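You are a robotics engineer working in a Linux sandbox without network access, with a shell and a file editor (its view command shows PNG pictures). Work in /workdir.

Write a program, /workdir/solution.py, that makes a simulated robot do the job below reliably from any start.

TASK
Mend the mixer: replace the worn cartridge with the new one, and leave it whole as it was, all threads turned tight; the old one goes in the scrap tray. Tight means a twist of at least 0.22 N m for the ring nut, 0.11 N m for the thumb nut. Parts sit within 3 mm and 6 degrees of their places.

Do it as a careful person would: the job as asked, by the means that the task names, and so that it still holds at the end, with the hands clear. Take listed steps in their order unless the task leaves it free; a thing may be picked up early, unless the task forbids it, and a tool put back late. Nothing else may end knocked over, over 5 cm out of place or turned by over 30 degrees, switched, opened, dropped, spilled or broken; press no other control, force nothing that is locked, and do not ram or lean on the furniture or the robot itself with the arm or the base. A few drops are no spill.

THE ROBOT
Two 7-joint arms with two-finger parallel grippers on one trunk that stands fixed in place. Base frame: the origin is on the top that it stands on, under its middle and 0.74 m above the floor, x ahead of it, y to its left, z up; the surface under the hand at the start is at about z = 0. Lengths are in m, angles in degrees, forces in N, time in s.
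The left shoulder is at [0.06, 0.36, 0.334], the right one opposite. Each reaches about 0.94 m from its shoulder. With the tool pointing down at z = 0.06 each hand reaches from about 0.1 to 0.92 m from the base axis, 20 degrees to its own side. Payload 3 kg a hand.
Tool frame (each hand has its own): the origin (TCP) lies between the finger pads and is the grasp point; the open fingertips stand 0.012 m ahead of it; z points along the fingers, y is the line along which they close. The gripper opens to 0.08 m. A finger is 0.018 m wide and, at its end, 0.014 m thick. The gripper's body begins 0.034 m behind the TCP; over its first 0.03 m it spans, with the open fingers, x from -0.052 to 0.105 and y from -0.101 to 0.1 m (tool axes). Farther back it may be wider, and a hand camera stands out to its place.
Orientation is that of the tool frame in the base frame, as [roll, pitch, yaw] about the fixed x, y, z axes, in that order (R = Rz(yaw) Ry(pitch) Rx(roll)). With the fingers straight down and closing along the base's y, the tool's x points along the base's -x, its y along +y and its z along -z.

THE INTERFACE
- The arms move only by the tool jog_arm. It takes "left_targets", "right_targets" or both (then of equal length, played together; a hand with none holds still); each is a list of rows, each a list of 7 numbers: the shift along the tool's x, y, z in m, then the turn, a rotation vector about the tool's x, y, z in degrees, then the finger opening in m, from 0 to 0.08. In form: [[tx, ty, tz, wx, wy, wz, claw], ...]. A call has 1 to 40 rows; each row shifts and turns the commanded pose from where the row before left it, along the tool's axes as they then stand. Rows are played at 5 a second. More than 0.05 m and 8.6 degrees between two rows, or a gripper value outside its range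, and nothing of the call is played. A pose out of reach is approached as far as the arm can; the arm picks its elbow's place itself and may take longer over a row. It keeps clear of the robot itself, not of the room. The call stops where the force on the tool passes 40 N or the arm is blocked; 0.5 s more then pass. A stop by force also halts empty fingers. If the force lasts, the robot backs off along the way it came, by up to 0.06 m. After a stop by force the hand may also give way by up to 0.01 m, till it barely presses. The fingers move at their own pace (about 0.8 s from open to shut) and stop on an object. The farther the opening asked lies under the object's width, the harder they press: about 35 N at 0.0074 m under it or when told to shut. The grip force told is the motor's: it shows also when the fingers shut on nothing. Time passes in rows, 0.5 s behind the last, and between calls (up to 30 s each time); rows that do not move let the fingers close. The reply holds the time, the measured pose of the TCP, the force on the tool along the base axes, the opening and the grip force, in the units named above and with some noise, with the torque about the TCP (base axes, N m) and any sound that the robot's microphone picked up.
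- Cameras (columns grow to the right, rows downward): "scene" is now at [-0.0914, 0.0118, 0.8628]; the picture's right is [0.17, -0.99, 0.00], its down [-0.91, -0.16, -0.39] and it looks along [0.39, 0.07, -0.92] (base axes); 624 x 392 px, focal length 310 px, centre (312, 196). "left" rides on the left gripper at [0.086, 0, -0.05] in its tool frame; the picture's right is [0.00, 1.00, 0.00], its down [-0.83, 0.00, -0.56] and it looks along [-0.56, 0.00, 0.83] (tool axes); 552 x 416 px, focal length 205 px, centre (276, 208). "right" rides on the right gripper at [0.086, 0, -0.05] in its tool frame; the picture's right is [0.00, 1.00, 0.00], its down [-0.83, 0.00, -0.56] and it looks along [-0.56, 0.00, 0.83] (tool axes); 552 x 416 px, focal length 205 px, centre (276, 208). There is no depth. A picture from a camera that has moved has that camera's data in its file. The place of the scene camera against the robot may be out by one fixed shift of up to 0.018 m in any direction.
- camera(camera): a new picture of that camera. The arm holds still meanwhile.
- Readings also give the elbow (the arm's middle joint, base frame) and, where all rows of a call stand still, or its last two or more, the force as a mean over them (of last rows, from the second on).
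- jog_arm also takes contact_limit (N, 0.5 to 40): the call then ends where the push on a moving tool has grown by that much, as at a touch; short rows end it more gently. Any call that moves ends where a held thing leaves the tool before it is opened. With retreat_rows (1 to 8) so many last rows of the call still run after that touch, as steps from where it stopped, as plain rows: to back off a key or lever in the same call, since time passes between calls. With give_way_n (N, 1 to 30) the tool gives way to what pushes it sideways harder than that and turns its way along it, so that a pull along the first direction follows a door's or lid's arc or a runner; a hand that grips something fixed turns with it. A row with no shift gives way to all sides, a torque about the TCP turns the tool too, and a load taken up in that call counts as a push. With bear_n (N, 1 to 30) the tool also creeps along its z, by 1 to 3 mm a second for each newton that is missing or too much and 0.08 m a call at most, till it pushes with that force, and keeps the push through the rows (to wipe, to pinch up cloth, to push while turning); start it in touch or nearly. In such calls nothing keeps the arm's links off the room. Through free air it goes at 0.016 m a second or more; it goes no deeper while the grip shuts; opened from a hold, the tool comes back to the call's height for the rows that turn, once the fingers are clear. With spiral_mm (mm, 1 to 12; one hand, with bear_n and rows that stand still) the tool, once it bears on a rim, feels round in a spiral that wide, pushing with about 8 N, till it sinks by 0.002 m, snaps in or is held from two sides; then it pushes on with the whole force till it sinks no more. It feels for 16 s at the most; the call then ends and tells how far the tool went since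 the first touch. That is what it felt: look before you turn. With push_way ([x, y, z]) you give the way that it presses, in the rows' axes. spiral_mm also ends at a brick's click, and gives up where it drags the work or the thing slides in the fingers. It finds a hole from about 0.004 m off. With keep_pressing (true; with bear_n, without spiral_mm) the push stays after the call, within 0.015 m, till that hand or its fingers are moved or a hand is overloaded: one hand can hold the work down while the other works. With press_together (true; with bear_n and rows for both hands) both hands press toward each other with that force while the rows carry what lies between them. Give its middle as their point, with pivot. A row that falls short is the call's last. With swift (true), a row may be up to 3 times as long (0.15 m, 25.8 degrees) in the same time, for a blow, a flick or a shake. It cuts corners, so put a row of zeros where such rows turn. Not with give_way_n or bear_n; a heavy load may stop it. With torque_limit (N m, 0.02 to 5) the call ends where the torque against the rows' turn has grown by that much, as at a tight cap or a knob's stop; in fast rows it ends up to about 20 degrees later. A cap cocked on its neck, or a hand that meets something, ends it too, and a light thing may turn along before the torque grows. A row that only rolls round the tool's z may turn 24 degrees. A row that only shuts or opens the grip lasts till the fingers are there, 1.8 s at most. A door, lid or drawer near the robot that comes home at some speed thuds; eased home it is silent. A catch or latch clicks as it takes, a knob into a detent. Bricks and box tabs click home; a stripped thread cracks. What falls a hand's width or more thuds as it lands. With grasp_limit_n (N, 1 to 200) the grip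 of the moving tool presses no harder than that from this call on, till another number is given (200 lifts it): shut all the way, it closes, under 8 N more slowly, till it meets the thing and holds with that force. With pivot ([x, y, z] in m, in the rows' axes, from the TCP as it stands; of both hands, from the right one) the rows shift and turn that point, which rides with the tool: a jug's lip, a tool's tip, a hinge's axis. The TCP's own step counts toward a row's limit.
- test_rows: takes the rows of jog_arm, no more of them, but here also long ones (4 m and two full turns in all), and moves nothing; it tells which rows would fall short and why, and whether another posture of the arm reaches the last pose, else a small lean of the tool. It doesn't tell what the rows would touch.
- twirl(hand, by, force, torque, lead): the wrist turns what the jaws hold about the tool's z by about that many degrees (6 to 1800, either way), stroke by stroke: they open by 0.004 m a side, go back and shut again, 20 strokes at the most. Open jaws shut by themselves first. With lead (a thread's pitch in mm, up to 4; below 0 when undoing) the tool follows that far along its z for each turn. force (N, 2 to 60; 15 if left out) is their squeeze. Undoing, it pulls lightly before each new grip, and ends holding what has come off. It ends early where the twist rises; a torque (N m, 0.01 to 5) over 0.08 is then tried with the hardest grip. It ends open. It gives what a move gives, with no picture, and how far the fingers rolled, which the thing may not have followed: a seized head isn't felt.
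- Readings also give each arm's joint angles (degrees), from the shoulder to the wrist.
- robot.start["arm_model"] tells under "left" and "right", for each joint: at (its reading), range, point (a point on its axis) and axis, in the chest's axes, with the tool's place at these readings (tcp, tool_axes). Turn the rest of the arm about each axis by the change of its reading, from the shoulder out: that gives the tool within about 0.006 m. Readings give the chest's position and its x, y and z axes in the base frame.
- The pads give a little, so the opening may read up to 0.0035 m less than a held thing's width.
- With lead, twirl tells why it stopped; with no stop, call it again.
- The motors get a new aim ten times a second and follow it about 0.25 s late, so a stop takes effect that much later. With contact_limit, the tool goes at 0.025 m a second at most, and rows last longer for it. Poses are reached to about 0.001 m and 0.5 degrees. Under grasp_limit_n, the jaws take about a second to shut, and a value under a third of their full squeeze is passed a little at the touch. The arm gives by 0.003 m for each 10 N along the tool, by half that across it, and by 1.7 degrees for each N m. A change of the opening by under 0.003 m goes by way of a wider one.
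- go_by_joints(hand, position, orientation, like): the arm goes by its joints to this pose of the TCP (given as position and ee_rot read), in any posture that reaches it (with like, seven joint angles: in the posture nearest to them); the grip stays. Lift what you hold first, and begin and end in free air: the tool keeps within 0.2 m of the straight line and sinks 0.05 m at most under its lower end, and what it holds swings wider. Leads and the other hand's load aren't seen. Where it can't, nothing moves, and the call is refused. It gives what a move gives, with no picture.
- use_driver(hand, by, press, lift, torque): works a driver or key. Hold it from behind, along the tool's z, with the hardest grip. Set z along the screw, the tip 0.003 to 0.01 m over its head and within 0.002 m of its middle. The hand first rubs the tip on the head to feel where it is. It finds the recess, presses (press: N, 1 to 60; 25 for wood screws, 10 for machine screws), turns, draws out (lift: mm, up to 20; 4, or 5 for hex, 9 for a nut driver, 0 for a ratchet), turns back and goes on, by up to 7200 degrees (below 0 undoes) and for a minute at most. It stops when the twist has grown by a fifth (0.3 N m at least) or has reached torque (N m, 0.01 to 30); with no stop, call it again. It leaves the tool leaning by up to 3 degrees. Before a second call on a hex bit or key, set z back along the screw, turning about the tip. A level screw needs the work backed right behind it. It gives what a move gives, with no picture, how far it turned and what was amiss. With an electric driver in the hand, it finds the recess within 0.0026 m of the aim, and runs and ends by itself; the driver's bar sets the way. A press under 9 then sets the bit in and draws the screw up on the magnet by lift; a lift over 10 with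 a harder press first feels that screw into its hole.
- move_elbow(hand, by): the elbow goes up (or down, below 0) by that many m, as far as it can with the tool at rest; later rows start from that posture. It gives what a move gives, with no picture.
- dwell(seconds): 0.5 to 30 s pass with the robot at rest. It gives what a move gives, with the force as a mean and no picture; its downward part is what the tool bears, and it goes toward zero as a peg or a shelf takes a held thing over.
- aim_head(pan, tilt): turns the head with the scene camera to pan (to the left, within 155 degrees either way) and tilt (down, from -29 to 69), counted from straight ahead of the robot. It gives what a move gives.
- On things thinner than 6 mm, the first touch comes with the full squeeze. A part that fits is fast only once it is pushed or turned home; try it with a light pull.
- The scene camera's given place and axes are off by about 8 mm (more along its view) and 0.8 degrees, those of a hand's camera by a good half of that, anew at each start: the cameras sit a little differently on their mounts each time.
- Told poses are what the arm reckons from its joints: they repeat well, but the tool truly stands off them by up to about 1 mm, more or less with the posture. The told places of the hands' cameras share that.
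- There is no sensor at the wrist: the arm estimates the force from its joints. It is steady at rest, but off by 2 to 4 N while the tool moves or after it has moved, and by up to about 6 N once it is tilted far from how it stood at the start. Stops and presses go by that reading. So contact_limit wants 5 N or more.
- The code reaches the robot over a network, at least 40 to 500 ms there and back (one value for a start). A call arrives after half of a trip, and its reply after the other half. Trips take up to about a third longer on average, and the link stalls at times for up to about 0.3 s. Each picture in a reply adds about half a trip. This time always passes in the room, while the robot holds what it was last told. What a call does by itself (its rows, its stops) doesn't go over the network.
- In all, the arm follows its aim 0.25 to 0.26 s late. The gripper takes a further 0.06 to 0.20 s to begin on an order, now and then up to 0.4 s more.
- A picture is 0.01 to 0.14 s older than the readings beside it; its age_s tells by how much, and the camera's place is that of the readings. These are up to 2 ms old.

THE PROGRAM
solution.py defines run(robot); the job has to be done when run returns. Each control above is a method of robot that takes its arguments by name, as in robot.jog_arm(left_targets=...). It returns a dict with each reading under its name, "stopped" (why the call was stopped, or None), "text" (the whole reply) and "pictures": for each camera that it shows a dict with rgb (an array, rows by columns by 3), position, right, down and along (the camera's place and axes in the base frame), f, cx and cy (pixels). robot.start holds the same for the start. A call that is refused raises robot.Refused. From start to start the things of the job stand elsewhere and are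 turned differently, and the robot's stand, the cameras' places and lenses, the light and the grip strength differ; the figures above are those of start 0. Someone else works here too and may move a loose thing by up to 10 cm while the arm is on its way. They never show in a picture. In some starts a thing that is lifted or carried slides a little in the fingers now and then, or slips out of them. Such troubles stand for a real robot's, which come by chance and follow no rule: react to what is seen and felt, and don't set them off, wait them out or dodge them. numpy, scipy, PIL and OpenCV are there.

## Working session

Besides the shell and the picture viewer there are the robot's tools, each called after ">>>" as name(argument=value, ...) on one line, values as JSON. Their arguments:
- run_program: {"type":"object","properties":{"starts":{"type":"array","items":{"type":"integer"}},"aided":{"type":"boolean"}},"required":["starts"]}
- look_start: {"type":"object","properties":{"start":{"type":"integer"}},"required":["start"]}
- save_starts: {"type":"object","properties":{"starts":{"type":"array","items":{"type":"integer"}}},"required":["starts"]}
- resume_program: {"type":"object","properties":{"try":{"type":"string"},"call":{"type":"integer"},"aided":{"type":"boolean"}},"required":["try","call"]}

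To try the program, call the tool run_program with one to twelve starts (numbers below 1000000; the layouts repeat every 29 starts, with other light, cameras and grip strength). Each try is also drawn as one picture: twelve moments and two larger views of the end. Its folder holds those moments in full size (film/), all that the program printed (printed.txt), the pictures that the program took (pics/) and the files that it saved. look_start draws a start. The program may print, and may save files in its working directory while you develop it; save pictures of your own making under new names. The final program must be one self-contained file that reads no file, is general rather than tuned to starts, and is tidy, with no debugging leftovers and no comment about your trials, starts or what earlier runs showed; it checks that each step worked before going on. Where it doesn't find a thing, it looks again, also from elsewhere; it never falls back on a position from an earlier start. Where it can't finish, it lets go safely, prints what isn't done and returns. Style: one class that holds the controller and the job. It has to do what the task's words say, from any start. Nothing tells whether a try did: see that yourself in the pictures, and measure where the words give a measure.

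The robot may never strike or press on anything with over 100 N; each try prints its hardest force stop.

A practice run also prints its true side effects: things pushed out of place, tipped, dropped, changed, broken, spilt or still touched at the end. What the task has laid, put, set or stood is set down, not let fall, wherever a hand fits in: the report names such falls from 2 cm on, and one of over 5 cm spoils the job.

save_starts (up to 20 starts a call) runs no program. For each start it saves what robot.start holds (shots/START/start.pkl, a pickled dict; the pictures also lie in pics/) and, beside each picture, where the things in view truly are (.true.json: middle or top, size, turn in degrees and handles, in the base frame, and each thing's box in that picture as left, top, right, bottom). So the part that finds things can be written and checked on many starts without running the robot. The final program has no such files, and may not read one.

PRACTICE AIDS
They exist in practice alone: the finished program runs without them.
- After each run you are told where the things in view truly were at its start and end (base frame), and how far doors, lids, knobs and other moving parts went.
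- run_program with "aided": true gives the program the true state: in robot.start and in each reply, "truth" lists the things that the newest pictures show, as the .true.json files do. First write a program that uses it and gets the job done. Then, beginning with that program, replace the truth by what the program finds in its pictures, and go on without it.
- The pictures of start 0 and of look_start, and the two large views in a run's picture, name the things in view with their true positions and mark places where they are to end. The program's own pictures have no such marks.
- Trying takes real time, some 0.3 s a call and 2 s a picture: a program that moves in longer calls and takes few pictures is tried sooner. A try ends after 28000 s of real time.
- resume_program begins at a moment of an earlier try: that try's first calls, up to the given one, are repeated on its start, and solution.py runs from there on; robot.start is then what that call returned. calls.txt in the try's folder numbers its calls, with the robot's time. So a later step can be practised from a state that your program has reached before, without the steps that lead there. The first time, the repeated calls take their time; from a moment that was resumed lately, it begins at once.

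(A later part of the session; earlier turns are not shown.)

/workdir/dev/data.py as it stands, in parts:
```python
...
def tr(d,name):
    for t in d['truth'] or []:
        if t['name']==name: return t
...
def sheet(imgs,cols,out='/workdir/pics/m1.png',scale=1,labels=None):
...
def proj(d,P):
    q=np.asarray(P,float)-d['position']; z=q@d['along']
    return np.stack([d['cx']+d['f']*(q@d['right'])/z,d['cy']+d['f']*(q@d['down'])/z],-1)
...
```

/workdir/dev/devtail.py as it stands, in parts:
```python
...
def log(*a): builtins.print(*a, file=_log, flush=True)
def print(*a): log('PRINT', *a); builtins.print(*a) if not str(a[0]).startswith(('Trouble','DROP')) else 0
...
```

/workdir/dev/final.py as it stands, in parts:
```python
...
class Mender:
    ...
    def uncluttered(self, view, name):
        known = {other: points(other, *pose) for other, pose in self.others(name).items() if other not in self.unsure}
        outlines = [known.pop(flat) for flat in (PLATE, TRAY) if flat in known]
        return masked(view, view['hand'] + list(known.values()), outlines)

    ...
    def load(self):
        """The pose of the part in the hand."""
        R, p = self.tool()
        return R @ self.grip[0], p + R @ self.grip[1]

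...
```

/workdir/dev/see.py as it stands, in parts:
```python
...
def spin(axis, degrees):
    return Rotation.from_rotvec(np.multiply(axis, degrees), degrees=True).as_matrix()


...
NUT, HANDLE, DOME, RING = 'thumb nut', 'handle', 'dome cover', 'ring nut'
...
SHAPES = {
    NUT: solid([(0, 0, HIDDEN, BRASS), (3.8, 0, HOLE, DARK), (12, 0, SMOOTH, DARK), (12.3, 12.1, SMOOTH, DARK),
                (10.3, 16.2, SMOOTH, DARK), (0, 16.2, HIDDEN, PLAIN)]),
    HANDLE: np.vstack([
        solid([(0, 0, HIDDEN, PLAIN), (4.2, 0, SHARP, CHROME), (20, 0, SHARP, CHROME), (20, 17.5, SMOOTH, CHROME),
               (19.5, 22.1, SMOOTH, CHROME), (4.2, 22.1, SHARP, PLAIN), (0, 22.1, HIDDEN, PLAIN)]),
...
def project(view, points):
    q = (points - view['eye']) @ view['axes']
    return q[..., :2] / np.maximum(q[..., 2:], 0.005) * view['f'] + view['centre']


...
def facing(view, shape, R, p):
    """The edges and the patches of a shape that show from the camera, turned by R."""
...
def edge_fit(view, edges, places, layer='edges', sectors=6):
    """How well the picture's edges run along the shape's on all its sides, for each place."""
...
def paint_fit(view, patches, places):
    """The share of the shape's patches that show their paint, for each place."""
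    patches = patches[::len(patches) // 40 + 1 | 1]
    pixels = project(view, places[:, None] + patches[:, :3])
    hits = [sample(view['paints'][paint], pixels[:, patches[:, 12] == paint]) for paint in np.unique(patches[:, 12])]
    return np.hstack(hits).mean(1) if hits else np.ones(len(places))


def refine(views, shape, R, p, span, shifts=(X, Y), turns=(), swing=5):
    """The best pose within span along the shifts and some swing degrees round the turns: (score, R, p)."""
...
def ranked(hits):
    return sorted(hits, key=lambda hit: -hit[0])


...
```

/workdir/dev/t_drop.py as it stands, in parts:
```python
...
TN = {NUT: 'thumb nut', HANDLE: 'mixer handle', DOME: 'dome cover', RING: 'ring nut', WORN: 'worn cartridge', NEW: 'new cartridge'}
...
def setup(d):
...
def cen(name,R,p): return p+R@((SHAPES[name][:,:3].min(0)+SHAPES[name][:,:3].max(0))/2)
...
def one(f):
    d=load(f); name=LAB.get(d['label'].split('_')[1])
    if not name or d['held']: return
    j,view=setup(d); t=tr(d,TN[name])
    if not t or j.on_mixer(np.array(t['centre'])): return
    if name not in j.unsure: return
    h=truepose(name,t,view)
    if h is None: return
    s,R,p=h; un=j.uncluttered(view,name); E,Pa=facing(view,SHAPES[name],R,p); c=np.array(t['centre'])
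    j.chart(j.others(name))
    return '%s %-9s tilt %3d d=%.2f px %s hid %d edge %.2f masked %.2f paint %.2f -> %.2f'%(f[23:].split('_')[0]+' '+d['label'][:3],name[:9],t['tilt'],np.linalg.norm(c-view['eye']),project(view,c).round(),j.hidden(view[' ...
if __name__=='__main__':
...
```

>>> run_program(starts=[0,3,5,8,12,15], aided=true)

```text
start 0: the program ran to its end; ended at 3652 s after 2111 calls; force stops 0; side effects: none; picture: runs/039_start0/film.png
truly, at the start (base frame, m): new cartridge middle [0.257, 0.005, 0.04], turned 62.0 degrees; dome cover middle [0.322, 0.13, 0.123], turned -90.0 degrees; mixer handle middle [0.289, 0.13, 0.156], turned -90.0 degrees; thumb nut middle [0.322, 0.13, 0.174], turned -90.0 degrees; scrap top [0.264, -0.135, 0.004], turned -78.0 degrees; leaflet middle [0.569, 0.02, 0.133], turned -82.0 degrees; scrap tray middle [0.264, -0.135, 0.014], turned -78.0 degrees
truly, at the end (base frame, m): new cartridge middle [0.189, 0.045, 0.012], turned -30.0 degrees; ring nut middle [0.271, 0.271, 0.012], turned 179.0 degrees; dome cover middle [0.392, -0.029, 0.018], turned 162.0 degrees; mixer handle middle [0.315, -0.048, 0.017], turned -150.0 degrees; thumb nut middle [0.283, 0.027, 0.009], turned 18.0 degrees; worn cartridge middle [0.264, -0.137, 0.044], turned 85.0 degrees; scrap top [0.264, -0.136, 0.004], turned -78.0 degrees; leaflet middle [0.569, 0.02, 0.133], turned -82.0 degrees; scrap tray middle [0.264, -0.136, 0.014], turned -78.0 degrees
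RESULT worn cartridge landed [0.322, 0.13, 0.134] tilt 0 OK in 74 s cpu 3 ERR [-0.3 -0.2 -1.5] tilt 0/0
RESULT handle landed [0.306, -0.04, 0.017] tilt 90 FAILED in 929 s cpu 329 ERR [-2.4 -1.9 -1.4] tilt 90/92
RESULT ring nut landed [0.26, 0.222, 0.012] tilt 0 OK in 48 s cpu 4 ERR [-1.  -0.4  0.1] tilt 0/0
RESULT thumb nut landed [0.286, 0.016, 0.009] tilt 0 FAILED in 873 s cpu 108 ERR [-0.9 -1.1 -1. ] tilt 0/8
RESULT dome cover landed [0.361, 0.034, 0.018] tilt 0 OK in 49 s cpu 4 ERR [-0.2 -0.3 -0.4] tilt 0/0
RESULT new cartridge landed [0.314, 0.012, 0.012] tilt 90 FAILED in 913 s cpu 64 ERR [-0.5  0.1 -1.6] tilt 90/94
t 3652.2 pictures 395 lowest elbow (0.3929, 0.3218, -0.174) cpu 572

start 3: the program ran to its end; ended at 1407 s after 642 calls; force stops 0; side effects: mx dome is still touched; mx worn was dropped, not set down; picture: runs/039_start3/film.png
truly, at the start (base frame, m): new cartridge middle [0.423, 0.04, 0.04], turned -84.0 degrees; dome cover middle [0.322, 0.18, 0.123], turned -90.0 degrees; mixer handle middle [0.289, 0.18, 0.156], turned -90.0 degrees; thumb nut middle [0.322, 0.18, 0.174], turned -90.0 degrees; scrap top [0.345, -0.16, 0.004], turned -65.0 degrees; leaflet middle [0.553, 0.307, 0.133], turned -102.0 degrees
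truly, at the end (base frame, m): new cartridge middle [0.423, 0.04, 0.04], turned -84.0 degrees; ring nut middle [0.3, 0.058, 0.012], turned 30.0 degrees; dome cover middle [0.51, -0.09, 0.058], turned -90.0 degrees; mixer handle middle [0.151, 0.043, 0.013], turned -59.0 degrees; thumb nut middle [0.299, 0.001, 0.009], turned -28.0 degrees; worn cartridge middle [0.273, 0.084, 0.013], turned -71.0 degrees; scrap top [0.345, -0.16, 0.004], turned -65.0 degrees; scrap tray middle [0.345, -0.16, 0.014], turned -65.0 degrees; leaflet middle [0.553, 0.307, 0.133], turned -102.0 degrees
RESULT worn cartridge landed [0.273, 0.084, 0.013] tilt 90 FAILED in 917 s cpu 91 ERR [-0.1 -1.1 -2.4] tilt 90/92
Traceback (most recent call last):
  File "solution.py", line 1281, in run
    try: j.run()
         ~~~~~^^
  File "solution.py", line 1275, in run
    try: self.trial(name, self.rng.random() < 0.5)
         ~~~~~~~~~~^^^^^^^^^^^^^^^^^^^^^^^^^^^^^^^
  File "solution.py", line 1261, in trial
    self.insist(self.locate, name)
    ~~~~~~~~~~~^^^^^^^^^^^^^^^^^^^
  File "solution.py", line 1109, in insist
    return step(*arguments)
  File "solution.py", line 1212, in g
    r = f(self, *a, **kw)
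  File "solution.py", line 643, in locate
    guess, yaw = middle(name, *self.things[name]) + 0.01 * Z, self.pose()[3]
                               ~~~~~~~~~~~^^^^^^
KeyError: 'dome cover'

t 1404.7 pictures 130 lowest elbow (0.3831, -0.2138, -0.5308) cpu 119

start 5: the program ran to its end; ended at 2154 s after 1702 calls; force stops 0; side effects: none; picture: runs/039_start5/film.png
truly, at the start (base frame, m): new cartridge middle [0.337, 0.073, 0.04], turned 30.0 degrees; dome cover middle [0.372, 0.18, 0.123], turned -90.0 degrees; mixer handle middle [0.339, 0.18, 0.156], turned -90.0 degrees; thumb nut middle [0.372, 0.18, 0.174], turned -90.0 degrees; scrap top [0.247, -0.104, 0.004], turned -68.0 degrees; leaflet middle [0.6, 0.193, 0.133], turned -92.0 degrees
truly, at the end (base frame, m): new cartridge middle [0.337, 0.073, 0.04], turned 30.0 degrees; ring nut middle [0.482, -0.149, 0.012], turned -101.0 degrees; dome cover middle [0.439, 0.112, 0.025], turned -133.0 degrees; mixer handle middle [0.329, 0.13, 0.019], turned -97.0 degrees; thumb nut middle [0.18, 0.093, 0.009], turned -88.0 degrees; worn cartridge middle [0.242, -0.1, 0.016], turned 90.0 degrees; scrap top [0.247, -0.104, 0.004], turned -68.0 degrees
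RESULT worn cartridge landed [0.266, 0.015, 0.013] tilt 90 OK in 76 s cpu 6 ERR [-1.2 -1.2 -1.6] tilt 90/92
RESULT dome cover landed [0.436, 0.113, 0.025] tilt 21 FAILED in 250 s cpu 56 ERR [-378.9  161.6    4.6] tilt 21/92
RESULT ring nut landed [0.486, -0.116, 0.012] tilt 0 OK in 49 s cpu 4 ERR [-0.4 -0.9  0.1] tilt 0/0
RESULT handle landed [0.329, 0.13, 0.019] tilt 27 FAILED in 751 s cpu 302 ERR [-403.1  174.5   -8.6] tilt 27/102
RESULT new cartridge LOST 6 attempts failed
RESULT thumb nut LOST 6 attempts failed
t 2154.3 pictures 519 lowest elbow (0.2961, -0.2208, -0.522) cpu 808

start 8: the program ran to its end; ended at 2543 s after 1347 calls; force stops 1, the hardest at 40 N; side effects: mx finial is still touched; picture: runs/039_start8/film.png
truly, at the start (base frame, m): new cartridge middle [0.474, 0.044, 0.04], turned 83.0 degrees; dome cover middle [0.372, 0.08, 0.123], turned -90.0 degrees; mixer handle middle [0.339, 0.08, 0.156], turned -90.0 degrees; thumb nut middle [0.372, 0.08, 0.174], turned -90.0 degrees; scrap top [0.176, -0.147, 0.004], turned -83.0 degrees; leaflet middle [0.641, 0.091, 0.133], turned -96.0 degrees
truly, at the end (base frame, m): new cartridge middle [0.301, 0.258, 0.012], turned 180.0 degrees; ring nut middle [0.33, -0.09, 0.012], turned -60.0 degrees; dome cover middle [0.48, -0.211, 0.018], turned -90.0 degrees; mixer handle middle [0.146, 0.181, 0.013], turned -91.0 degrees; thumb nut middle [0.372, 0.08, 0.177], turned -59.0 degrees; leaflet middle [0.641, 0.091, 0.133], turned -96.0 degrees; scrap tray middle [0.176, -0.147, 0.014], turned -83.0 degrees
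RESULT worn cartridge landed [0.15, -0.104, 0.017] tilt 90 OK in 46 s cpu 6 ERR [-0.1 -1.1 -1.1] tilt 90/92
RESULT new cartridge landed [0.334, 0.218, 0.013] tilt 90 FAILED in 1909 s cpu 102 ERR [ 0.5 -0.7 -2.3] tilt 90/91
Traceback (most recent call last):
  File "solution.py", line 1281, in run
    try: j.run()
         ~~~~~^^
  File "solution.py", line 1275, in run
    try: self.trial(name, self.rng.random() < 0.5)
         ~~~~~~~~~~^^^^^^^^^^^^^^^^^^^^^^^^^^^^^^^
  File "solution.py", line 1261, in trial
    self.insist(self.locate, name)
    ~~~~~~~~~~~^^^^^^^^^^^^^^^^^^^
  File "solution.py", line 1109, in insist
    return step(*arguments)
  File "solution.py", line 1212, in g
    r = f(self, *a, **kw)
  File "solution.py", line 643, in locate
    guess, yaw = middle(name, *self.things[name]) + 0.01 * Z, self.pose()[3]
                               ~~~~~~~~~~~^^^^^^
KeyError: 'thumb nut'

t 2543.2 pictures 188 lowest elbow (0.433, 0.0503, -0.049) cpu 136

start 12: the program ran to its end; ended at 4354 s after 2492 calls; force stops 0; side effects: mx worn was dropped, not set down; picture: runs/039_start12/film.png
truly, at the start (base frame, m): new cartridge middle [0.354, -0.01, 0.04], turned 168.0 degrees; dome cover middle [0.372, 0.18, 0.123], turned -90.0 degrees; mixer handle middle [0.339, 0.18, 0.156], turned -90.0 degrees; thumb nut middle [0.372, 0.18, 0.174], turned -90.0 degrees; scrap top [0.26, -0.154, 0.004], turned -106.0 degrees; leaflet middle [0.614, 0.088, 0.133], turned -99.0 degrees
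truly, at the end (base frame, m): new cartridge middle [0.392, 0.019, 0.012], turned 180.0 degrees; ring nut middle [0.21, 0.03, 0.012], turned -73.0 degrees; dome cover middle [0.331, -0.027, 0.018], turned -20.0 degrees; mixer handle middle [0.152, 0.107, 0.013], turned -60.0 degrees; thumb nut middle [0.078, 0.602, 0.013], turned 78.0 degrees; worn cartridge middle [0.333, 0.037, 0.013], turned -42.0 degrees; scrap top [0.26, -0.154, 0.004], turned -106.0 degrees; leaflet middle [0.614, 0.088, 0.133], turned -99.0 degrees
RESULT worn cartridge landed [0.304, 0.063, 0.013] tilt 90 FAILED in 1160 s cpu 112 ERR [-1.7 -2.7 -1.3] tilt 90/90
RESULT new cartridge landed [0.367, 0.031, 0.013] tilt 90 FAILED in 1642 s cpu 97 ERR [-1.4 -2.4 -1. ] tilt 90/90
RESULT dome cover landed [0.336, -0.046, 0.018] tilt 0 OK in 58 s cpu 5 ERR [-1.5 -1.9 -0.4] tilt 0/0
RESULT handle landed [0.175, 0.107, 0.013] tilt 0 OK in 63 s cpu 10 ERR [-1.5 -2.8 -0. ] tilt 0/0
RESULT thumb nut landed [0.078, 0.602, 0.013] tilt 90 FAILED in 673 s cpu 79 ERR [-7.6  7.1 -8.8] tilt 90/96
RESULT ring nut landed [0.271, 0.087, 0.012] tilt 0 OK in 104 s cpu 7 ERR [-1.2 -1.6  0.1] tilt 0/0
t 4353.4 pictures 430 lowest elbow (0.4519, 0.2619, -0.1321) cpu 341

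start 15: the program ran to its end; ended at 2545 s after 1621 calls; force stops 0; side effects: none; picture: runs/039_start15/film.png
truly, at the start (base frame, m): new cartridge middle [0.131, 0.122, 0.04], turned 62.0 degrees; dome cover middle [0.372, 0.23, 0.123], turned -90.0 degrees; mixer handle middle [0.339, 0.23, 0.156], turned -90.0 degrees; thumb nut middle [0.372, 0.23, 0.174], turned -90.0 degrees; scrap top [0.475, -0.042, 0.004], turned -83.0 degrees; scrap tray middle [0.475, -0.042, 0.014], turned -83.0 degrees; leaflet middle [0.603, 0.359, 0.133], turned -86.0 degrees
truly, at the end (base frame, m): new cartridge middle [0.202, 0.282, 0.012], turned -3.0 degrees; ring nut middle [0.21, 0.089, 0.012], turned 46.0 degrees; dome cover middle [0.3, -0.061, 0.018], turned -101.0 degrees; mixer handle middle [0.277, 0.302, 0.017], turned -151.0 degrees; thumb nut middle [0.331, 0.03, 0.009], turned -25.0 degrees; worn cartridge middle [0.436, -0.075, 0.017], turned 145.0 degrees; scrap top [0.475, -0.042, 0.004], turned -83.0 degrees; leaflet middle [0.603, 0.359, 0.133], turned -86.0 degrees; scrap tray middle [0.475, -0.042, 0.014], turned -83.0 degrees
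RESULT worn cartridge landed [0.436, -0.075, 0.017] tilt 90 OK in 19 s cpu 3 ERR [-0.1  1.2 -1.4] tilt 90/92
RESULT dome cover landed [0.185, -0.005, 0.018] tilt 0 OK in 54 s cpu 6 ERR [-0.2  0.7 -0.4] tilt 0/0
RESULT new cartridge landed [0.232, 0.218, 0.013] tilt 90 FAILED in 584 s cpu 76 ERR [-0.8  1.9 -1.4] tilt 90/91
RESULT thumb nut landed [0.301, 0.061, 0.009] tilt 0 OK in 56 s cpu 6 ERR [-1.2  1.1 -0.9] tilt 0/0
RESULT ring nut landed [0.286, 0.12, 0.012] tilt 0 OK in 54 s cpu 3 ERR [-1.5  0.9  0.1] tilt 0/0
RESULT handle landed [0.231, 0.401, 0.017] tilt 90 FAILED in 1154 s cpu 404 ERR [-0.9 -0.7  0.4] tilt 90/90
t 2545.4 pictures 245 lowest elbow (0.2971, 0.1419, -0.046) cpu 534
```

```bash
cd /workdir/dev; cat > tr.sh <<'EOF'
#!/bin/bash
# tr.sh run part [lines]: compact trace of a trial
awk "/^TRIAL $2/{f=1} f&&/^DROP/{g=1} g{print} g&&/^PRINT RESULT/{exit}" /workdir/runs/$1/log.txt | grep -v "unreachable\|refine\|picture\|= approach .*[0-9] *cpu\|= refresh\|candidates\|feel_down\|= locate\|= shove\|^ *locate\|^ *shove\|^ *examine\|= spots\|contact_limit': 6" | sed 's/  */ /g; s/cpu.*//' | cut -c1-${4:-190} | head -${3:-30}
EOF
chmod +x tr.sh; ./tr.sh 039_start0 handle 24; echo; ./tr.sh 039_start0 thumb 24; echo; ./tr.sh 039_start0 new 40
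```

```text
DROP handle row 4 of 26
 > dwell {'seconds': 2} t=694.2 [ 0.3899 -0.0169 0.1653 -0.2003 -0.1 ] F=[-0.3, 0.6, 1.3] gap=0.0 
PRINT dropped: the handle slipped out of the fingers
 = examine -> False ERR [3.2 1.3 3. ] tilt 90/90 
 = examine -> False ERR [ 37.7 -30. 3. ] tilt 90/90 
 = examine -> False ERR [ 29.4 -73.4 3. ] tilt 90/90 
 = examine -> True ERR [-2.4 -1.9 -1.4] tilt 90/92 
 = recheck handle view -> True ERR [-0.4 0.1 -1.4] tilt 90/92 
pick handle t=845.3
 = grips handle -> [0: ] 
 = approach [0: ] 0.0601 -> None 
 = pushes handle -> [272: [3: [ 0.2819 -0.0192 0.0377 120. -15. ] [ 0.0225 -0.013 0. 0. 0. ]] [3: [ 0.2876 -0.0206 0.0377 150. -15. ] [ 0.0225 -0.013 0. 0. 0. ]]] 
 > jog_arm {'contact_limit': 10} t=861.5 [ 0.3042 -0.0324 0.0368 119.8234 -14.8002] F=[0.2, 0.8, 0.9] gap=0.0 
 = examine -> False ERR [ 27.2 -75.7 3. ] tilt 90/90 
 = examine -> False ERR [ 7.3 -5. 3. ] tilt 90/90 
 = examine -> False ERR [-37. -1.2 3. ] tilt 90/90 
 = examine -> False ERR [-258.2 60.1 3. ] tilt 90/90 
 = examine -> False ERR [-248.6 21.4 -4. ] tilt 90/180 
 = examine -> False ERR [ 421.7 -278.5 3. ] tilt 90/90 
 = examine -> True ERR [ 435.1 -185.6 1.1] tilt 90/100 
 = grips handle -> [0: ] 
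 = approach [0: ] 0.0600 -> None 
 = pushes handle -> [0: ] 
 = approach [0: ] 0.0500 -> None 

DROP thumb nut row 9 of 16
> dwell {'seconds': 2} t=1745.1 [ 0.3218 0.1294 0.1691 -0.2 -0.1 ] F=[0.6, -1.3, 1.3] gap=0.0 
PRINT dropped: the thumb nut slipped out of the fingers
 = examine -> True ERR [-0.9 -1.1 -1. ] tilt 0/8 
 = recheck thumb nut view -> True ERR [-0.7 -0.6 -1. ] tilt 0/8 
pick thumb nut t=1766.4
 = grips thumb nut -> [0: ] 
 = approach [0: ] 0.0450 -> None 
 = pushes thumb nut -> [6: [3: [ 0.2987 -0.0183 0.0272 150. -30. ] [-0.0067 0.0251 0. 0. 0. ]] [3: [ 0.2987 -0.0183 0.0272 -30. 30. ] [-0.0067 0.0251 0. 0. 0. ]]] 
 > jog_arm {'contact_limit': 10} t=1782.3 [ 0.2927 0.0073 0.0277 149.8498 -30.1 ] F=[1.8, -0.9, 0.2] gap=0.0 
 = examine -> False ERR [ 2.3 -1.4 3.3] tilt 0/90 
 = examine -> True ERR [-0.2 -0.4 -1.6] tilt 0/7 
 = grips thumb nut -> [0: ] 
 = approach [0: ] 0.0450 -> None 
 = pushes thumb nut -> [0: ] 
 = approach [0: ] 0.0500 -> None 
PRINT Trouble: the thumb nut lies out of reach.
 = examine -> True ERR [-0.4 -0.4 -0.9] tilt 0/0 
pick thumb nut t=1842.2
 = grips thumb nut -> [0: ] 
 = approach [0: ] 0.0450 -> None 
 = pushes thumb nut -> [0: ] 
 = approach [0: ] 0.0500 -> None 
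PRINT Trouble: the thumb nut lies out of reach.

DROP new cartridge row 4 of 14
> dwell {'seconds': 2} t=2728.4 [ 0.2899 0.0671 0.2095 29.8 -0. ] F=[1.7, 0.2, 1.3] gap=0.0 
PRINT dropped: the new cartridge slipped out of the fingers
 = examine -> True ERR [-0.5 0.1 -1.6] tilt 90/94 
 = recheck new cartridge view -> True ERR [-0.3 0.2 -1.6] tilt 90/94 
pick new cartridge t=2747.5
 = grips new cartridge -> [0: ] 
 = approach [0: ] 0.0450 -> None 
 = pushes new cartridge -> [111: [3: [ 0.2413 -0.0079 0.0148 60. 0. ] [0.0251 0.0067 0. 0. 0. ]] [3: [ 0.2381 -0.0087 0.0148 90. 0. ] [0.0251 0.0067 0. 0. 0. ]]] 
 > jog_arm {'contact_limit': 10} t=2763.7 [ 0.2667 -0.0004 0.0146 60.0003 0.2 ] F=[0.5, -0.2, 2.3] gap=0.0 
 = examine -> True ERR [-0.6 -0.3 0.6] tilt 90/90 
 = grips new cartridge -> [0: ] 
 = approach [0: ] 0.0450 -> None 
 = pushes new cartridge -> [139: [3: [ 0.3162 0.0414 0.0164 90. 0. ] [-0. -0.026 0. 0. 0. ]] [3: [ 0.3098 0.0388 0.0283 120. -15. ] [ 0.0067 -0.0251 0. 0. 0. ]]] 
 > jog_arm {'contact_limit': 10} t=2798.3 [ 0.316 0.0146 0.0169 89.901 0.2 ] F=[0.3, 2.1, 1.1] gap=0.0 
 = examine -> True ERR [-1.1 0.6 -0.9] tilt 90/91 
 = grips new cartridge -> [8: [3: [ 0.3022 -0.0172 0.0235 20.2289 0. ] 0.0090] [3: [ 0.291 -0.0213 0.0235 20.2289 0. ] 0.0090]] 
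 = recheck new cartridge view 0.8000 -> True ERR [ 0.8 0.5 -0.9] tilt 90/91 
 > jog_arm {'contact_limit': 8} t=2832.6 [ 0.305 -0.017 0.0429 20.199 -0.2 ] F=[0.9, -1.1, 2.7] gap=0.0171 stopped in row 13 (right hand): TOUCH
 > jog_arm {'contact_limit': 8} t=2833.7 [ 0.305 -0.017 0.0429 20.199 -0.2 ] F=[0.4, -0.6, 2.1] gap=0.0171 stopped in row 2 (right hand): TOUCH
PRINT Trouble: something is in the way of the new cartridge.
 = examine -> True ERR [-0.9 0. -1.2] tilt 90/93 
pick new cartridge t=2849.5
 = grips new cartridge -> [8: [3: [ 0.3039 -0.0174 0.0229 20.9715 15. ] 0.0220] [3: [ 0.3039 -0.0174 0.0229 200.9715 -15. ] 0.0220]] 
 = recheck new cartridge view 0.8000 -> True ERR [-0.1 0.3 -1.2] tilt 90/93 
 > jog_arm {'contact_limit': 8} t=2867.1 [ 0.3039 -0.0174 0.0452 20.9736 15.3 ] F=[1.2, -0.1, 2.4] gap=0.03 stopped in row 11 (right hand): TOUCH
 > jog_arm {'contact_limit': 8} t=2868.2 [ 0.3038 -0.0174 0.0452 21. 15.3 ] F=[1.3, 0.3, 2.5] gap=0.03 stopped in row 2 (right hand): TOUCH
PRINT Trouble: something is in the way of the new cartridge.
 = examine -> True ERR [-1.1 0.3 -1.6] tilt 90/93 
pick new cartridge t=2883.2
 = grips new cartridge -> [4: [3: [ 0.3023 -0.0177 0.0235 21.076 0. ] 0.0090] [3: [ 0.3023 -0.0177 0.0235 201.076 0. ] 0.0090]] 
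 = recheck new cartridge view 0.8000 -> True ERR [-0.3 0.5 -1.6] tilt 90/93 
 > jog_arm {'contact_limit': 8} t=2898.6 [ 0.3036 -0.0173 0.0424 21. 0. ] F=[0.4, -0.3, 2.1] gap=0.0171 stopped in row 13 (right hand): TOUCH
 > jog_arm {'contact_limit': 8} t=2900.1 [ 0.3037 -0.0171 0.0395 20.9 0. ] F=[0.5, -0.4, 1.6] gap=0.0171 stopped in row 4 (right hand): TOUCH
PRINT Trouble: something is in the way of the new cartridge.
 = examine -> True ERR [-1. 0. -1.3] tilt 90/93 
pick new cartridge t=2916.9
 = grips new cartridge -> [4: [3: [ 0.3024 -0.0178 0.0235 20.5277 0. ] 0.0090] [3: [ 0.3024 -0.0178 0.0235 200.5277 0. ] 0.0090]] 
 = recheck new cartridge view 0.8000 -> True ERR [-0.8 -0.3 -1.3] tilt 90/93 
 > jog_arm {'contact_limit': 8} t=2932.4 [ 0.302 -0.0179 0.0237 20.8 0. ] F=[1.3, -0.1, 2.6] gap=0.0171 
```

```bash
cd /workdir/dev; ./tr.sh 039_start3 worn 22;  echo; ./tr.sh 039_start8 new 50; echo;  ./tr.sh 039_start12 worn 22; cat > show.py <<'EOF'
from t_drop import *
def show(items,cols=3,size=230):
    ims=[];labs=[]
    for r,k,name in items:
        d=load(glob.glob(f'/workdir/runs/{r}/v{k:03d}*')[0]); t=tr(d,TN[name])
        ims.append(cv2.getRectSubPix(d['rgb'],(size,size),tuple(map(float,proj(d,t['centre']).round()))) if t else d['rgb'][:size,:size]); labs.append(f"{r[4:]} {k} {t and t['centre']} {t and t['tilt']}")
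    sheet(ims,cols,scale=1.5,labels=labs)
EOF
for r in 039_start0 039_start5 039_start15; do ls ../runs/$r | grep "examine_\(handle\|dome\)" | head -8 | tr '\n' ' '; echo; done
```

```text
DROP worn cartridge row 1 of 20
 > dwell {'seconds': 2} t=459.2 [ 0.328 0.1009 0.1563 -0.2998 -0.1 ] F=[2.0, -0.2, -0.2] gap=0.0 
PRINT dropped: the worn cartridge slipped out of the fingers
 = examine -> True ERR [-0.1 -1.1 -2.4] tilt 90/92 
scrap t=483.8
 = recheck scrap tray view -> True ERR [ 2. -0.6 10.3] tilt None/0 
 = recheck worn cartridge view -> False ERR [-0.1 -1.1 -2.4] tilt 90/92 
 = examine -> False ERR [ 51.4 91.2 118.8] tilt 90/8 
 = examine -> True ERR [-0.4 -0.5 -1.5] tilt 90/89 
 pick worn cartridge t=536.7
 = grips worn cartridge -> [0: ] 
 = approach [0: ] 0.0450 -> None 
 = pushes worn cartridge -> [0: ] 
 = approach [0: ] 0.0500 -> None 
PRINT Trouble: the worn cartridge lies out of reach.
scrap t=543.2
 = recheck scrap tray view -> True ERR [ 2.2 -0.6 10.3] tilt None/0 
 = examine -> False ERR [ 46.9 91. 121.7] tilt 90/6 
PRINT Trouble: the worn cartridge is nowhere to be seen.
scrap t=788.1
 = recheck scrap tray view -> True ERR [-2.9 0.4 10.3] tilt None/0 
 = examine -> True ERR [-0.3 -1.1 -3. ] tilt 90/93 

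DROP new cartridge row 2 of 14
 > dwell {'seconds': 2} t=588.4 [ 0.3412 0.1489 0.1441 -0.1 -0. ] F=[0.0, -0.7, 3.1] gap=0.0 
PRINT dropped: the new cartridge slipped out of the fingers
 = examine -> True ERR [ 0.5 -0.7 -2.3] tilt 90/91 
 = recheck new cartridge view -> True ERR [ 0.9 -1.4 -2.3] tilt 90/91 
pick new cartridge t=615.6
 = grips new cartridge -> [4: [3: [ 0.3386 0.2019 0.0161 104.3195 15. ] 0.0220] [3: [ 0.3416 0.1903 0.0159 104.3195 15. ] 0.0220]] 
 = recheck new cartridge view 0.8000 -> True ERR [ 0.2 0.5 -2.3] tilt 90/91 
 > jog_arm {'contact_limit': 8} t=635.5 [ 0.3378 0.204 0.0165 104.2521 15.1001] F=[-1.2, -0.5, -0.4] gap=0.0299 
 = pick -> 15 
set_down 15 t=643.0
 > jog_arm {'contact_limit': 5} t=653.4 [ 0.3004 0.2402 0.0164 89.8518 15.0001] F=[-0.6, -0.3, 2.3] gap=0.0066 TRUE rel [ 0.6 15.8 -4.4] tilt 90 yaw 179.0 stopped in row 11 (right hand): TOU
 = examine -> True ERR [ 0.8 -0.6 -2.1] tilt 90/91 
 = set_down -> None 
pick new cartridge t=678.7
 = grips new cartridge -> [12: [3: [ 0.3009 0.2397 0.0155 90.0732 0. ] 0.0220] [3: [ 0.3009 0.2277 0.0152 90.0732 0. ] 0.0220]] 
 = recheck new cartridge view 0.8000 -> True ERR [ 0.7 1.5 -2.1] tilt 90/91 
 > jog_arm {'contact_limit': 8} t=701.0 [ 0.3009 0.2419 0.0156 90. 0.2 ] F=[0.1, 0.9, 0.9] gap=0.0298 
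 = pick -> 0 
set_down 0 t=705.5
 > jog_arm {'contact_limit': 5} t=714.6 [ 0.2997 0.2404 0.0158 89.9 -0.2 ] F=[1.2, -0.7, 1.2] gap=0.0065 TRUE rel [ 0.3 15.6 -3.8] tilt 90 yaw 179.0 stopped in row 12 (right hand): TOUCH
 = examine -> True ERR [ 0.9 -0.6 -2.3] tilt 90/91 
 = set_down -> None 
pick new cartridge t=740.5
 = grips new cartridge -> [12: [3: [ 0.3019 0.2387 0.0165 89.7963 0. ] 0.0220] [3: [ 0.3019 0.2402 0.0163 89.7963 15. ] 0.0220]] 
 = recheck new cartridge view 0.8000 -> True ERR [ 0.7 1. -2.3] tilt 90/91 
 > jog_arm {'contact_limit': 8} t=763.0 [ 0.3011 0.2411 0.0158 89.5 -0.3 ] F=[0.3, -1.4, 2.5] gap=0.0304 
 = pick -> 0 
set_down 0 t=768.8
 > jog_arm {'contact_limit': 5} t=778.1 [ 0.3001 0.2408 0.0166 89.9 -0. ] F=[0.8, -0.6, 2.1] gap=0.0065 TRUE rel [ 0.9 16.2 -3.6] tilt 90 yaw -180.0 stopped in row 13 (right hand): TOUCH
 = examine -> True ERR [ 0.3 -0.4 -2.8] tilt 90/91 
 = set_down -> None 
pick new cartridge t=802.3
 = grips new cartridge -> [12: [3: [ 0.2942 0.2399 0.0159 89.7764 0. ] 0.0220] [3: [ 0.2941 0.2279 0.0156 89.7764 0. ] 0.0220]] 
 = recheck new cartridge view 0.8000 -> True ERR [-0.1 1.6 -2.8] tilt 90/91 
 > jog_arm {'contact_limit': 8} t=823.5 [ 0.2939 0.2418 0.0151 89.9005 0.1 ] F=[0.4, -1.0, 3.1] gap=0.0296 
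 = pick -> 0 
set_down 0 t=828.0
 > jog_arm {'contact_limit': 5} t=839.9 [ 0.2998 0.2397 0.0162 89.7 0. ] F=[1.0, 0.1, 2.5] gap=0.0065 TRUE rel [ 0.2 15.3 -3.2] tilt 90 yaw 0.0 stopped in row 12 (right hand): TOUCH
 = examine -> True ERR [ 0.3 -0.8 -2.6] tilt 90/91 
 = set_down -> None 
pick new cartridge t=867.3
 = grips new cartridge -> [10: [3: [ 0.3091 0.2375 0.0162 89.1308 0. ] 0.0220] [3: [ 0.3091 0.2391 0.016 89.1308 15. ] 0.0220]] 
 = recheck new cartridge view 0.8000 -> True ERR [ 0.3 1. -2.6] tilt 90/91 
 > jog_arm {'contact_limit': 8} t=884.9 [ 0.3088 0.2397 0.0156 89.4 0.1 ] F=[-1.4, 0.6, 1.6] gap=0.0304 
 = pick -> 0 
set_down 0 t=889.4
 > jog_arm {'contact_limit': 5} t=901.3 [ 0.2999 0.2409 0.0167 89.9 0.2 ] F=[0.6, -1.4, 1.9] gap=0.0065 TRUE rel [ 0.1 15.1 -4.7] tilt 90 yaw 180.0 stopped in row 12 (right hand): TOUCH
 = examine -> True ERR [ 0.7 -0.4 -2.1] tilt 90/91 
 = set_down -> None 

DROP worn cartridge row 3 of 20
 > dwell {'seconds': 2} t=444.6 [ 0.3447 0.0708 0.1638 -0.3998 -0.1 ] F=[1.1, -0.1, 0.1] gap=0.0 
PRINT dropped: the worn cartridge slipped out of the fingers
 = examine -> True ERR [-1.7 -2.7 -1.3] tilt 90/90 
scrap t=459.1
 = recheck scrap tray view -> True ERR [ 0.7 -0.3 10.2] tilt None/0 
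 = recheck worn cartridge view -> True ERR [-1.2 -1.9 -1.3] tilt 90/90 
 pick worn cartridge t=470.1
 = grips worn cartridge -> [0: ] 
 = approach [0: ] 0.0450 -> None 
 = pushes worn cartridge -> [4: [3: [ 0.2631 -0.0067 0.0154 120. 0. ] [0.013 0.0225 0. 0. 0. ]] [3: [ 0.2603 -0.0063 0.0173 120. 15. ] [0.013 0.0225 0. 0. 0. ]]] 
 > jog_arm {'contact_limit': 10} t=486.0 [ 0.2763 0.0155 0.0149 120.1998 -0.1 ] F=[1.4, 0.5, 1.1] gap=0.0 
 = examine -> True ERR [-1. -1.6 -0.7] tilt 90/90 
 = grips worn cartridge -> [0: ] 
 = approach [0: ] 0.0450 -> None 
 = pushes worn cartridge -> [4: [3: [ 0.2634 -0.0063 0.016 120. 0. ] [0.013 0.0225 0. 0. 0. ]] [3: [ 0.2605 -0.0059 0.0179 120. 15. ] [0.013 0.0225 0. 0. 0. ]]] 
 > jog_arm {'contact_limit': 10} t=524.9 [ 0.2765 0.016 0.0161 119.999 0.2 ] F=[0.5, -0.6, 0.7] gap=0.0 
 = examine -> True ERR [-1.7 -2.2 -2.6] tilt 90/90 
 = grips worn cartridge -> [0: ] 
 = approach [0: ] 0.0450 -> None 
 = pushes worn cartridge -> [6: [3: [ 0.2627 -0.007 0.0142 120. 0. ] [0.013 0.0225 0. 0. 0. ]] [3: [ 0.2598 -0.0066 0.0161 120. 15. ] [0.013 0.0225 0. 0. 0. ]]] 
 > jog_arm {'contact_limit': 10} t=588.5 [ 0.275 0.0152 0.014 119.7984 0.3 ] F=[0.6, -0.8, -1.2] gap=0.0 
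v029_examine_handle.pkl v030_examine_handle.pkl v032_examine_handle.pkl v033_examine_handle.pkl v035_examine_handle.pkl v036_examine_handle.pkl v037_examine_handle.pkl v038_examine_handle.pkl 
v031_examine_domecover.pkl v032_examine_domecover.pkl v036_examine_domecover.pkl v037_examine_domecover.pkl v038_examine_domecover.pkl v039_examine_domecover.pkl v040_examine_domecover.pkl v041_examine_domecover.pkl 
v027_examine_domecover.pkl v028_examine_domecover.pkl v031_examine_domecover.pkl v032_examine_domecover.pkl v134_examine_handle.pkl v135_examine_handle.pkl v139_examine_handle.pkl v140_examine_handle.pkl 
```

```bash
cd /workdir/dev; ./tr.sh 039_start5 dome 14 150; ./tr.sh 039_start5 handle 12 150; ./tr.sh 039_start15 handle 30 200; grep -n "picture" ../runs/039_start5/log.txt | awk '{print $3}' | tail -1; grep -A400 "^TRIAL handle" ../runs/039_start5/log.txt | grep "picture" | sed -n '4,7p';  python - <<'EOF'
from show import *
import re
def first(run,part,n):
    s=open(f'/workdir/runs/{run}/log.txt').read(); s=s[s.index('TRIAL '+part):]; s=s[s.index('DROP'):]
    return [int(x) for x in re.findall(r'picture (\d+)',s)[:n]]
it=[]
for run,part in (('039_start0',HANDLE),('039_start5',DOME),('039_start5',HANDLE),('039_start15',HANDLE)):
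    ks=first(run,part,6); it+=[(run,k,part) for k in (ks[0],ks[1],ks[2],ks[4])]
show(it,4,180)
EOF
```

```text
DROP dome cover row 14 of 20
> dwell {'seconds': 2} t=552.6 [ 0.3717 0.1793 0.207 -0.0998 -0.1 ] F=[0.6, -1.3, -0.1] gap=0.0 
PRINT dropped: the dome cover slipped out of the fingers
 = examine -> False ERR [ 5.6 -6.5 -7.4] tilt 21/0 
 = examine -> False ERR [-17.2 66.1 11.5] tilt 21/90 
 = examine -> False ERR [ -4.4 -120.4 -0.8] tilt 21/90 
 = examine -> False ERR [ -69.9 -126.2 -0.8] tilt 21/90 
 = examine -> False ERR [-18.9 99.2 11.5] tilt 21/90 
 = examine -> False ERR [-439.6 -61.5 -0.8] tilt 21/90 
 = examine -> True ERR [-378.9 161.6 4.6] tilt 21/92 
 = recheck dome cover view -> True ERR [-379. 161.8 4.6] tilt 21/92 
pick dome cover t=734.9
 = grips dome cover -> [0: ] 
 = approach [0: ] 0.0538 -> None 
DROP handle row 4 of 17
 > dwell {'seconds': 2} t=932.2 [0.3956 0.0741 0.1365 0.1016 0.3 ] F=[0.7, -1.4, 0.4] gap=0.0 
PRINT dropped: the handle slipped out of the fingers
 = examine -> False ERR [-6. -1.9 6.3] tilt 27/180 
 = examine -> False ERR [ -10.9 -187.5 1. ] tilt 27/90 
 = examine -> False ERR [ 4.6 -199.5 1. ] tilt 27/90 
 = examine -> False ERR [114.4 13.7 -6. ] tilt 27/180 
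 = examine -> False ERR [-293.1 135.7 1. ] tilt 27/90 
 = examine -> False ERR [-272.4 -114.1 1. ] tilt 27/90 
 = examine -> False ERR [ 452.3 -526. 1. ] tilt 27/90 
 = examine -> False ERR [ 451.7 -443.7 1. ] tilt 27/90 
 = examine -> False ERR [ 454.5 -377.5 1. ] tilt 27/90 
DROP handle row 12 of 15
> dwell {'seconds': 2} t=1380.9 [ 0.3704 0.2313 0.2027 0.1995 -0.3 ] F=[0.9, 3.9, 3.2] gap=0.0 
PRINT dropped: the handle slipped out of the fingers
 = examine -> True ERR [-0.9 -0.7 0.4] tilt 90/90 
 = recheck handle view -> True ERR [-0.2 2.3 0.4] tilt 90/90 
pick handle t=1414.6
 = grips handle -> [0: ] 
 = approach [0: ] 0.0629 -> None 
 = pushes handle -> [1824: [3: [ 0.2297 0.4363 0.0375 240. 0. ] [ 0.0274 -0.1024 0. 0. 0. ]] [3: [ 0.2297 0.4363 0.0375 150. 0. ] [ 0.0274 -0.1024 0. 0. 0. ]]] 
 > jog_arm {'contact_limit': 10} t=1433.1 [ 0.2628 0.3696 0.0408 150. -30.0002] F=[1.4, 3.3, 3.5] gap=0.0 
PRINT Trouble: the hand did not arrive: it fell short.
 = examine -> True ERR [ 0.9 -3.1 4. ] tilt 90/99 
pick handle t=1482.1
 = grips handle -> [0: ] 
 = approach [0: ] 0.0638 -> None 
 = pushes handle -> [618: [3: [ 0.26 0.396 0.0399 240. 15. ] [-0. -0.046 0. 0. 0. ]] [3: [ 0.26 0.396 0.0399 60. -15. ] [-0. -0.026 0. 0. 0. ]]] 
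 > jog_arm {'contact_limit': 10} t=1506.3 [ 0.2602 0.3941 0.0401 240.0514 14.9001] F=[0.3, 2.2, 0.8] gap=0.0 
 = examine -> True ERR [ 2.3 1.6 -0.6] tilt 90/90 
 = grips handle -> [0: ] 
 = approach [0: ] 0.0576 -> None 
 = pushes handle -> [796: [3: [ 0.2616 0.3856 0.0362 240. 15. ] [-0. -0.046 0. 0. 0. ]] [3: [ 0.2712 0.3869 0.0362 240. 15. ] [-0.0067 -0.0251 0. 0. 0. ]]] 
 > jog_arm {'contact_limit': 10} t=1555.0 [ 0.2657 0.3676 0.0362 239.8 14.8 ] F=[-0.3, 3.6, 3.2] gap=0.0 
 = examine -> True ERR [ 0.4 -0.7 0.8] tilt 90/97 
 = grips handle -> [0: ] 
 = approach [0: ] 0.0615 -> None 
 = pushes handle -> [652: [3: [ 0.2707 0.3837 0.0385 240. 15. ] [-0.0119 -0.0444 0. 0. 0. ]] [3: [ 0.2608 0.3829 0.0385 240. 15. ] [-0. -0.026 0. 0. 0. ]]] 
 > jog_arm {'contact_limit': 10} t=1606.8 [ 0.2655 0.367 0.0387 239.9259 15. ] F=[0.4, 2.4, 1.6] gap=0.0 
 = examine -> True ERR [-0.5 3.3 -2.9] tilt 90/91 
 = grips handle -> [0: ] 
 = approach [0: ] 0.0611 -> None 
2154.3
    picture 93 at [ 0.331  0.129  0.145 -0.2   -0.2  ]
    picture 94 at [  0.331   0.128   0.15  119.7     0.2  ]
    picture 95 at [  0.331   0.128   0.125 209.999   0.2  ]
    picture 96 at [  0.317  -0.049   0.109 209.6    -0.   ]
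```

View /workdir/pics/m1.png

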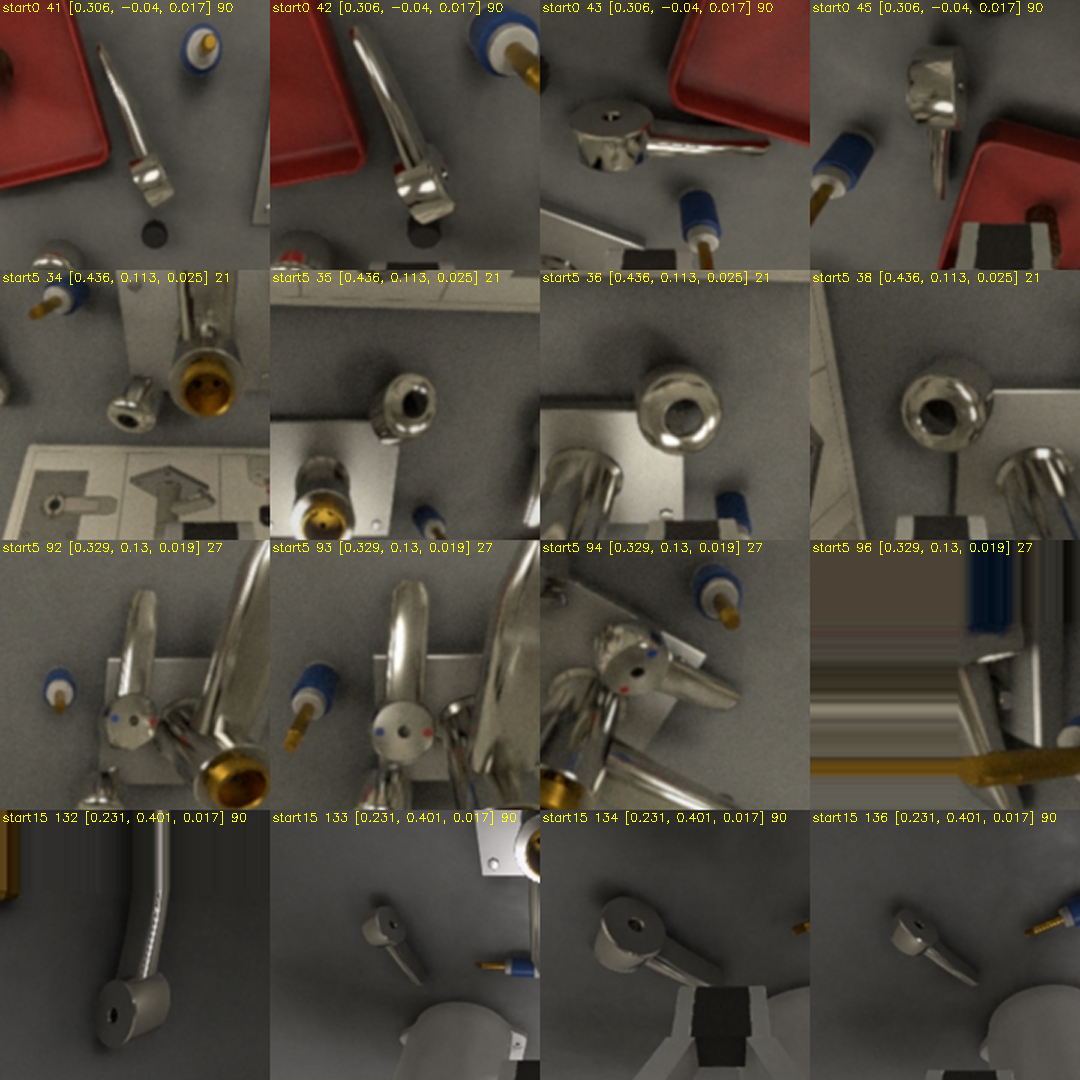

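```bash
cd /workdir/dev; cat > t_tmp2.py <<'EOF'
from t_drop import *
ims=[];labs=[]
def rs(): return [spin(Z,y)@spin(Y,-6)@spin(X,r) for y in range(0,360,10) for r in (90,-90)]
for r,ks in (('039_start0',(42,43,45)),('039_start15',(132,134,135))):
    ds=[load(glob.glob(f'/workdir/runs/{r}/v{k:03d}*')[0]) for k in ks]; js=[setup(d) for d in ds]; vs=[v for j,v in js]
    c=np.array(tr(ds[-1],TN[HANDLE])['centre']); hits=[]
    for R in rs():
        p=c-cen(HANDLE,R,np.zeros(3)); hits.append((sum(edge_fit(v,facing(v,SHAPES[HANDLE],R,p)[0],p[None],'blurred')[0] for v in vs),R,p))
    s,R,p=ranked(refine(vs,SHAPES[HANDLE],R,p,0.003,LEVEL,LEVEL) for _,R,p in ranked(hits)[:4])[0]
    print(s,R.round(2),p,cen(HANDLE,R,p)-c)
    for d,(j,v) in zip(ds,js):
        E,P=facing(v,SHAPES[HANDLE],R,p); u=proj(d,c).round(); K=3; n=200
        im=cv2.resize(cv2.getRectSubPix(d['rgb'],(n,n),tuple(map(float,u))),None,fx=K,fy=K,interpolation=cv2.INTER_CUBIC); im=np.clip(im*1.5,0,255).astype(np.uint8)
        for q in project(v,E[:,:3]+p): cv2.circle(im,tuple(((q-u+n/2)*K).astype(int)),1,(0,255,0),-1)
        ims.append(im[60:-60,60:-60]); labs.append('edge %.2f masked %.2f paint %.2f'%(edge_fit(v,E,p[None])[0],edge_fit(j.uncluttered(v,HANDLE),E,p[None])[0],paint_fit(v,P,p[None])[0]))
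sheet(ims,3,labels=labs)
EOF
python t_tmp2.py
```

```text
0.30957156165421346 [[ 0.86  0.09 -0.5 ]
 [ 0.5   0.07  0.87]
 [ 0.11 -0.99  0.02]] [ 0.3414 -0.035   0.0214] [-0.0004 -0.0006  0.0007]
0.34678982172251416 [[ 0.92  0.24 -0.32]
 [ 0.32  0.06  0.95]
 [ 0.25 -0.97 -0.02]] [0.2653 0.4015 0.021 ] [-0.001   0.0021 -0.0046]
```

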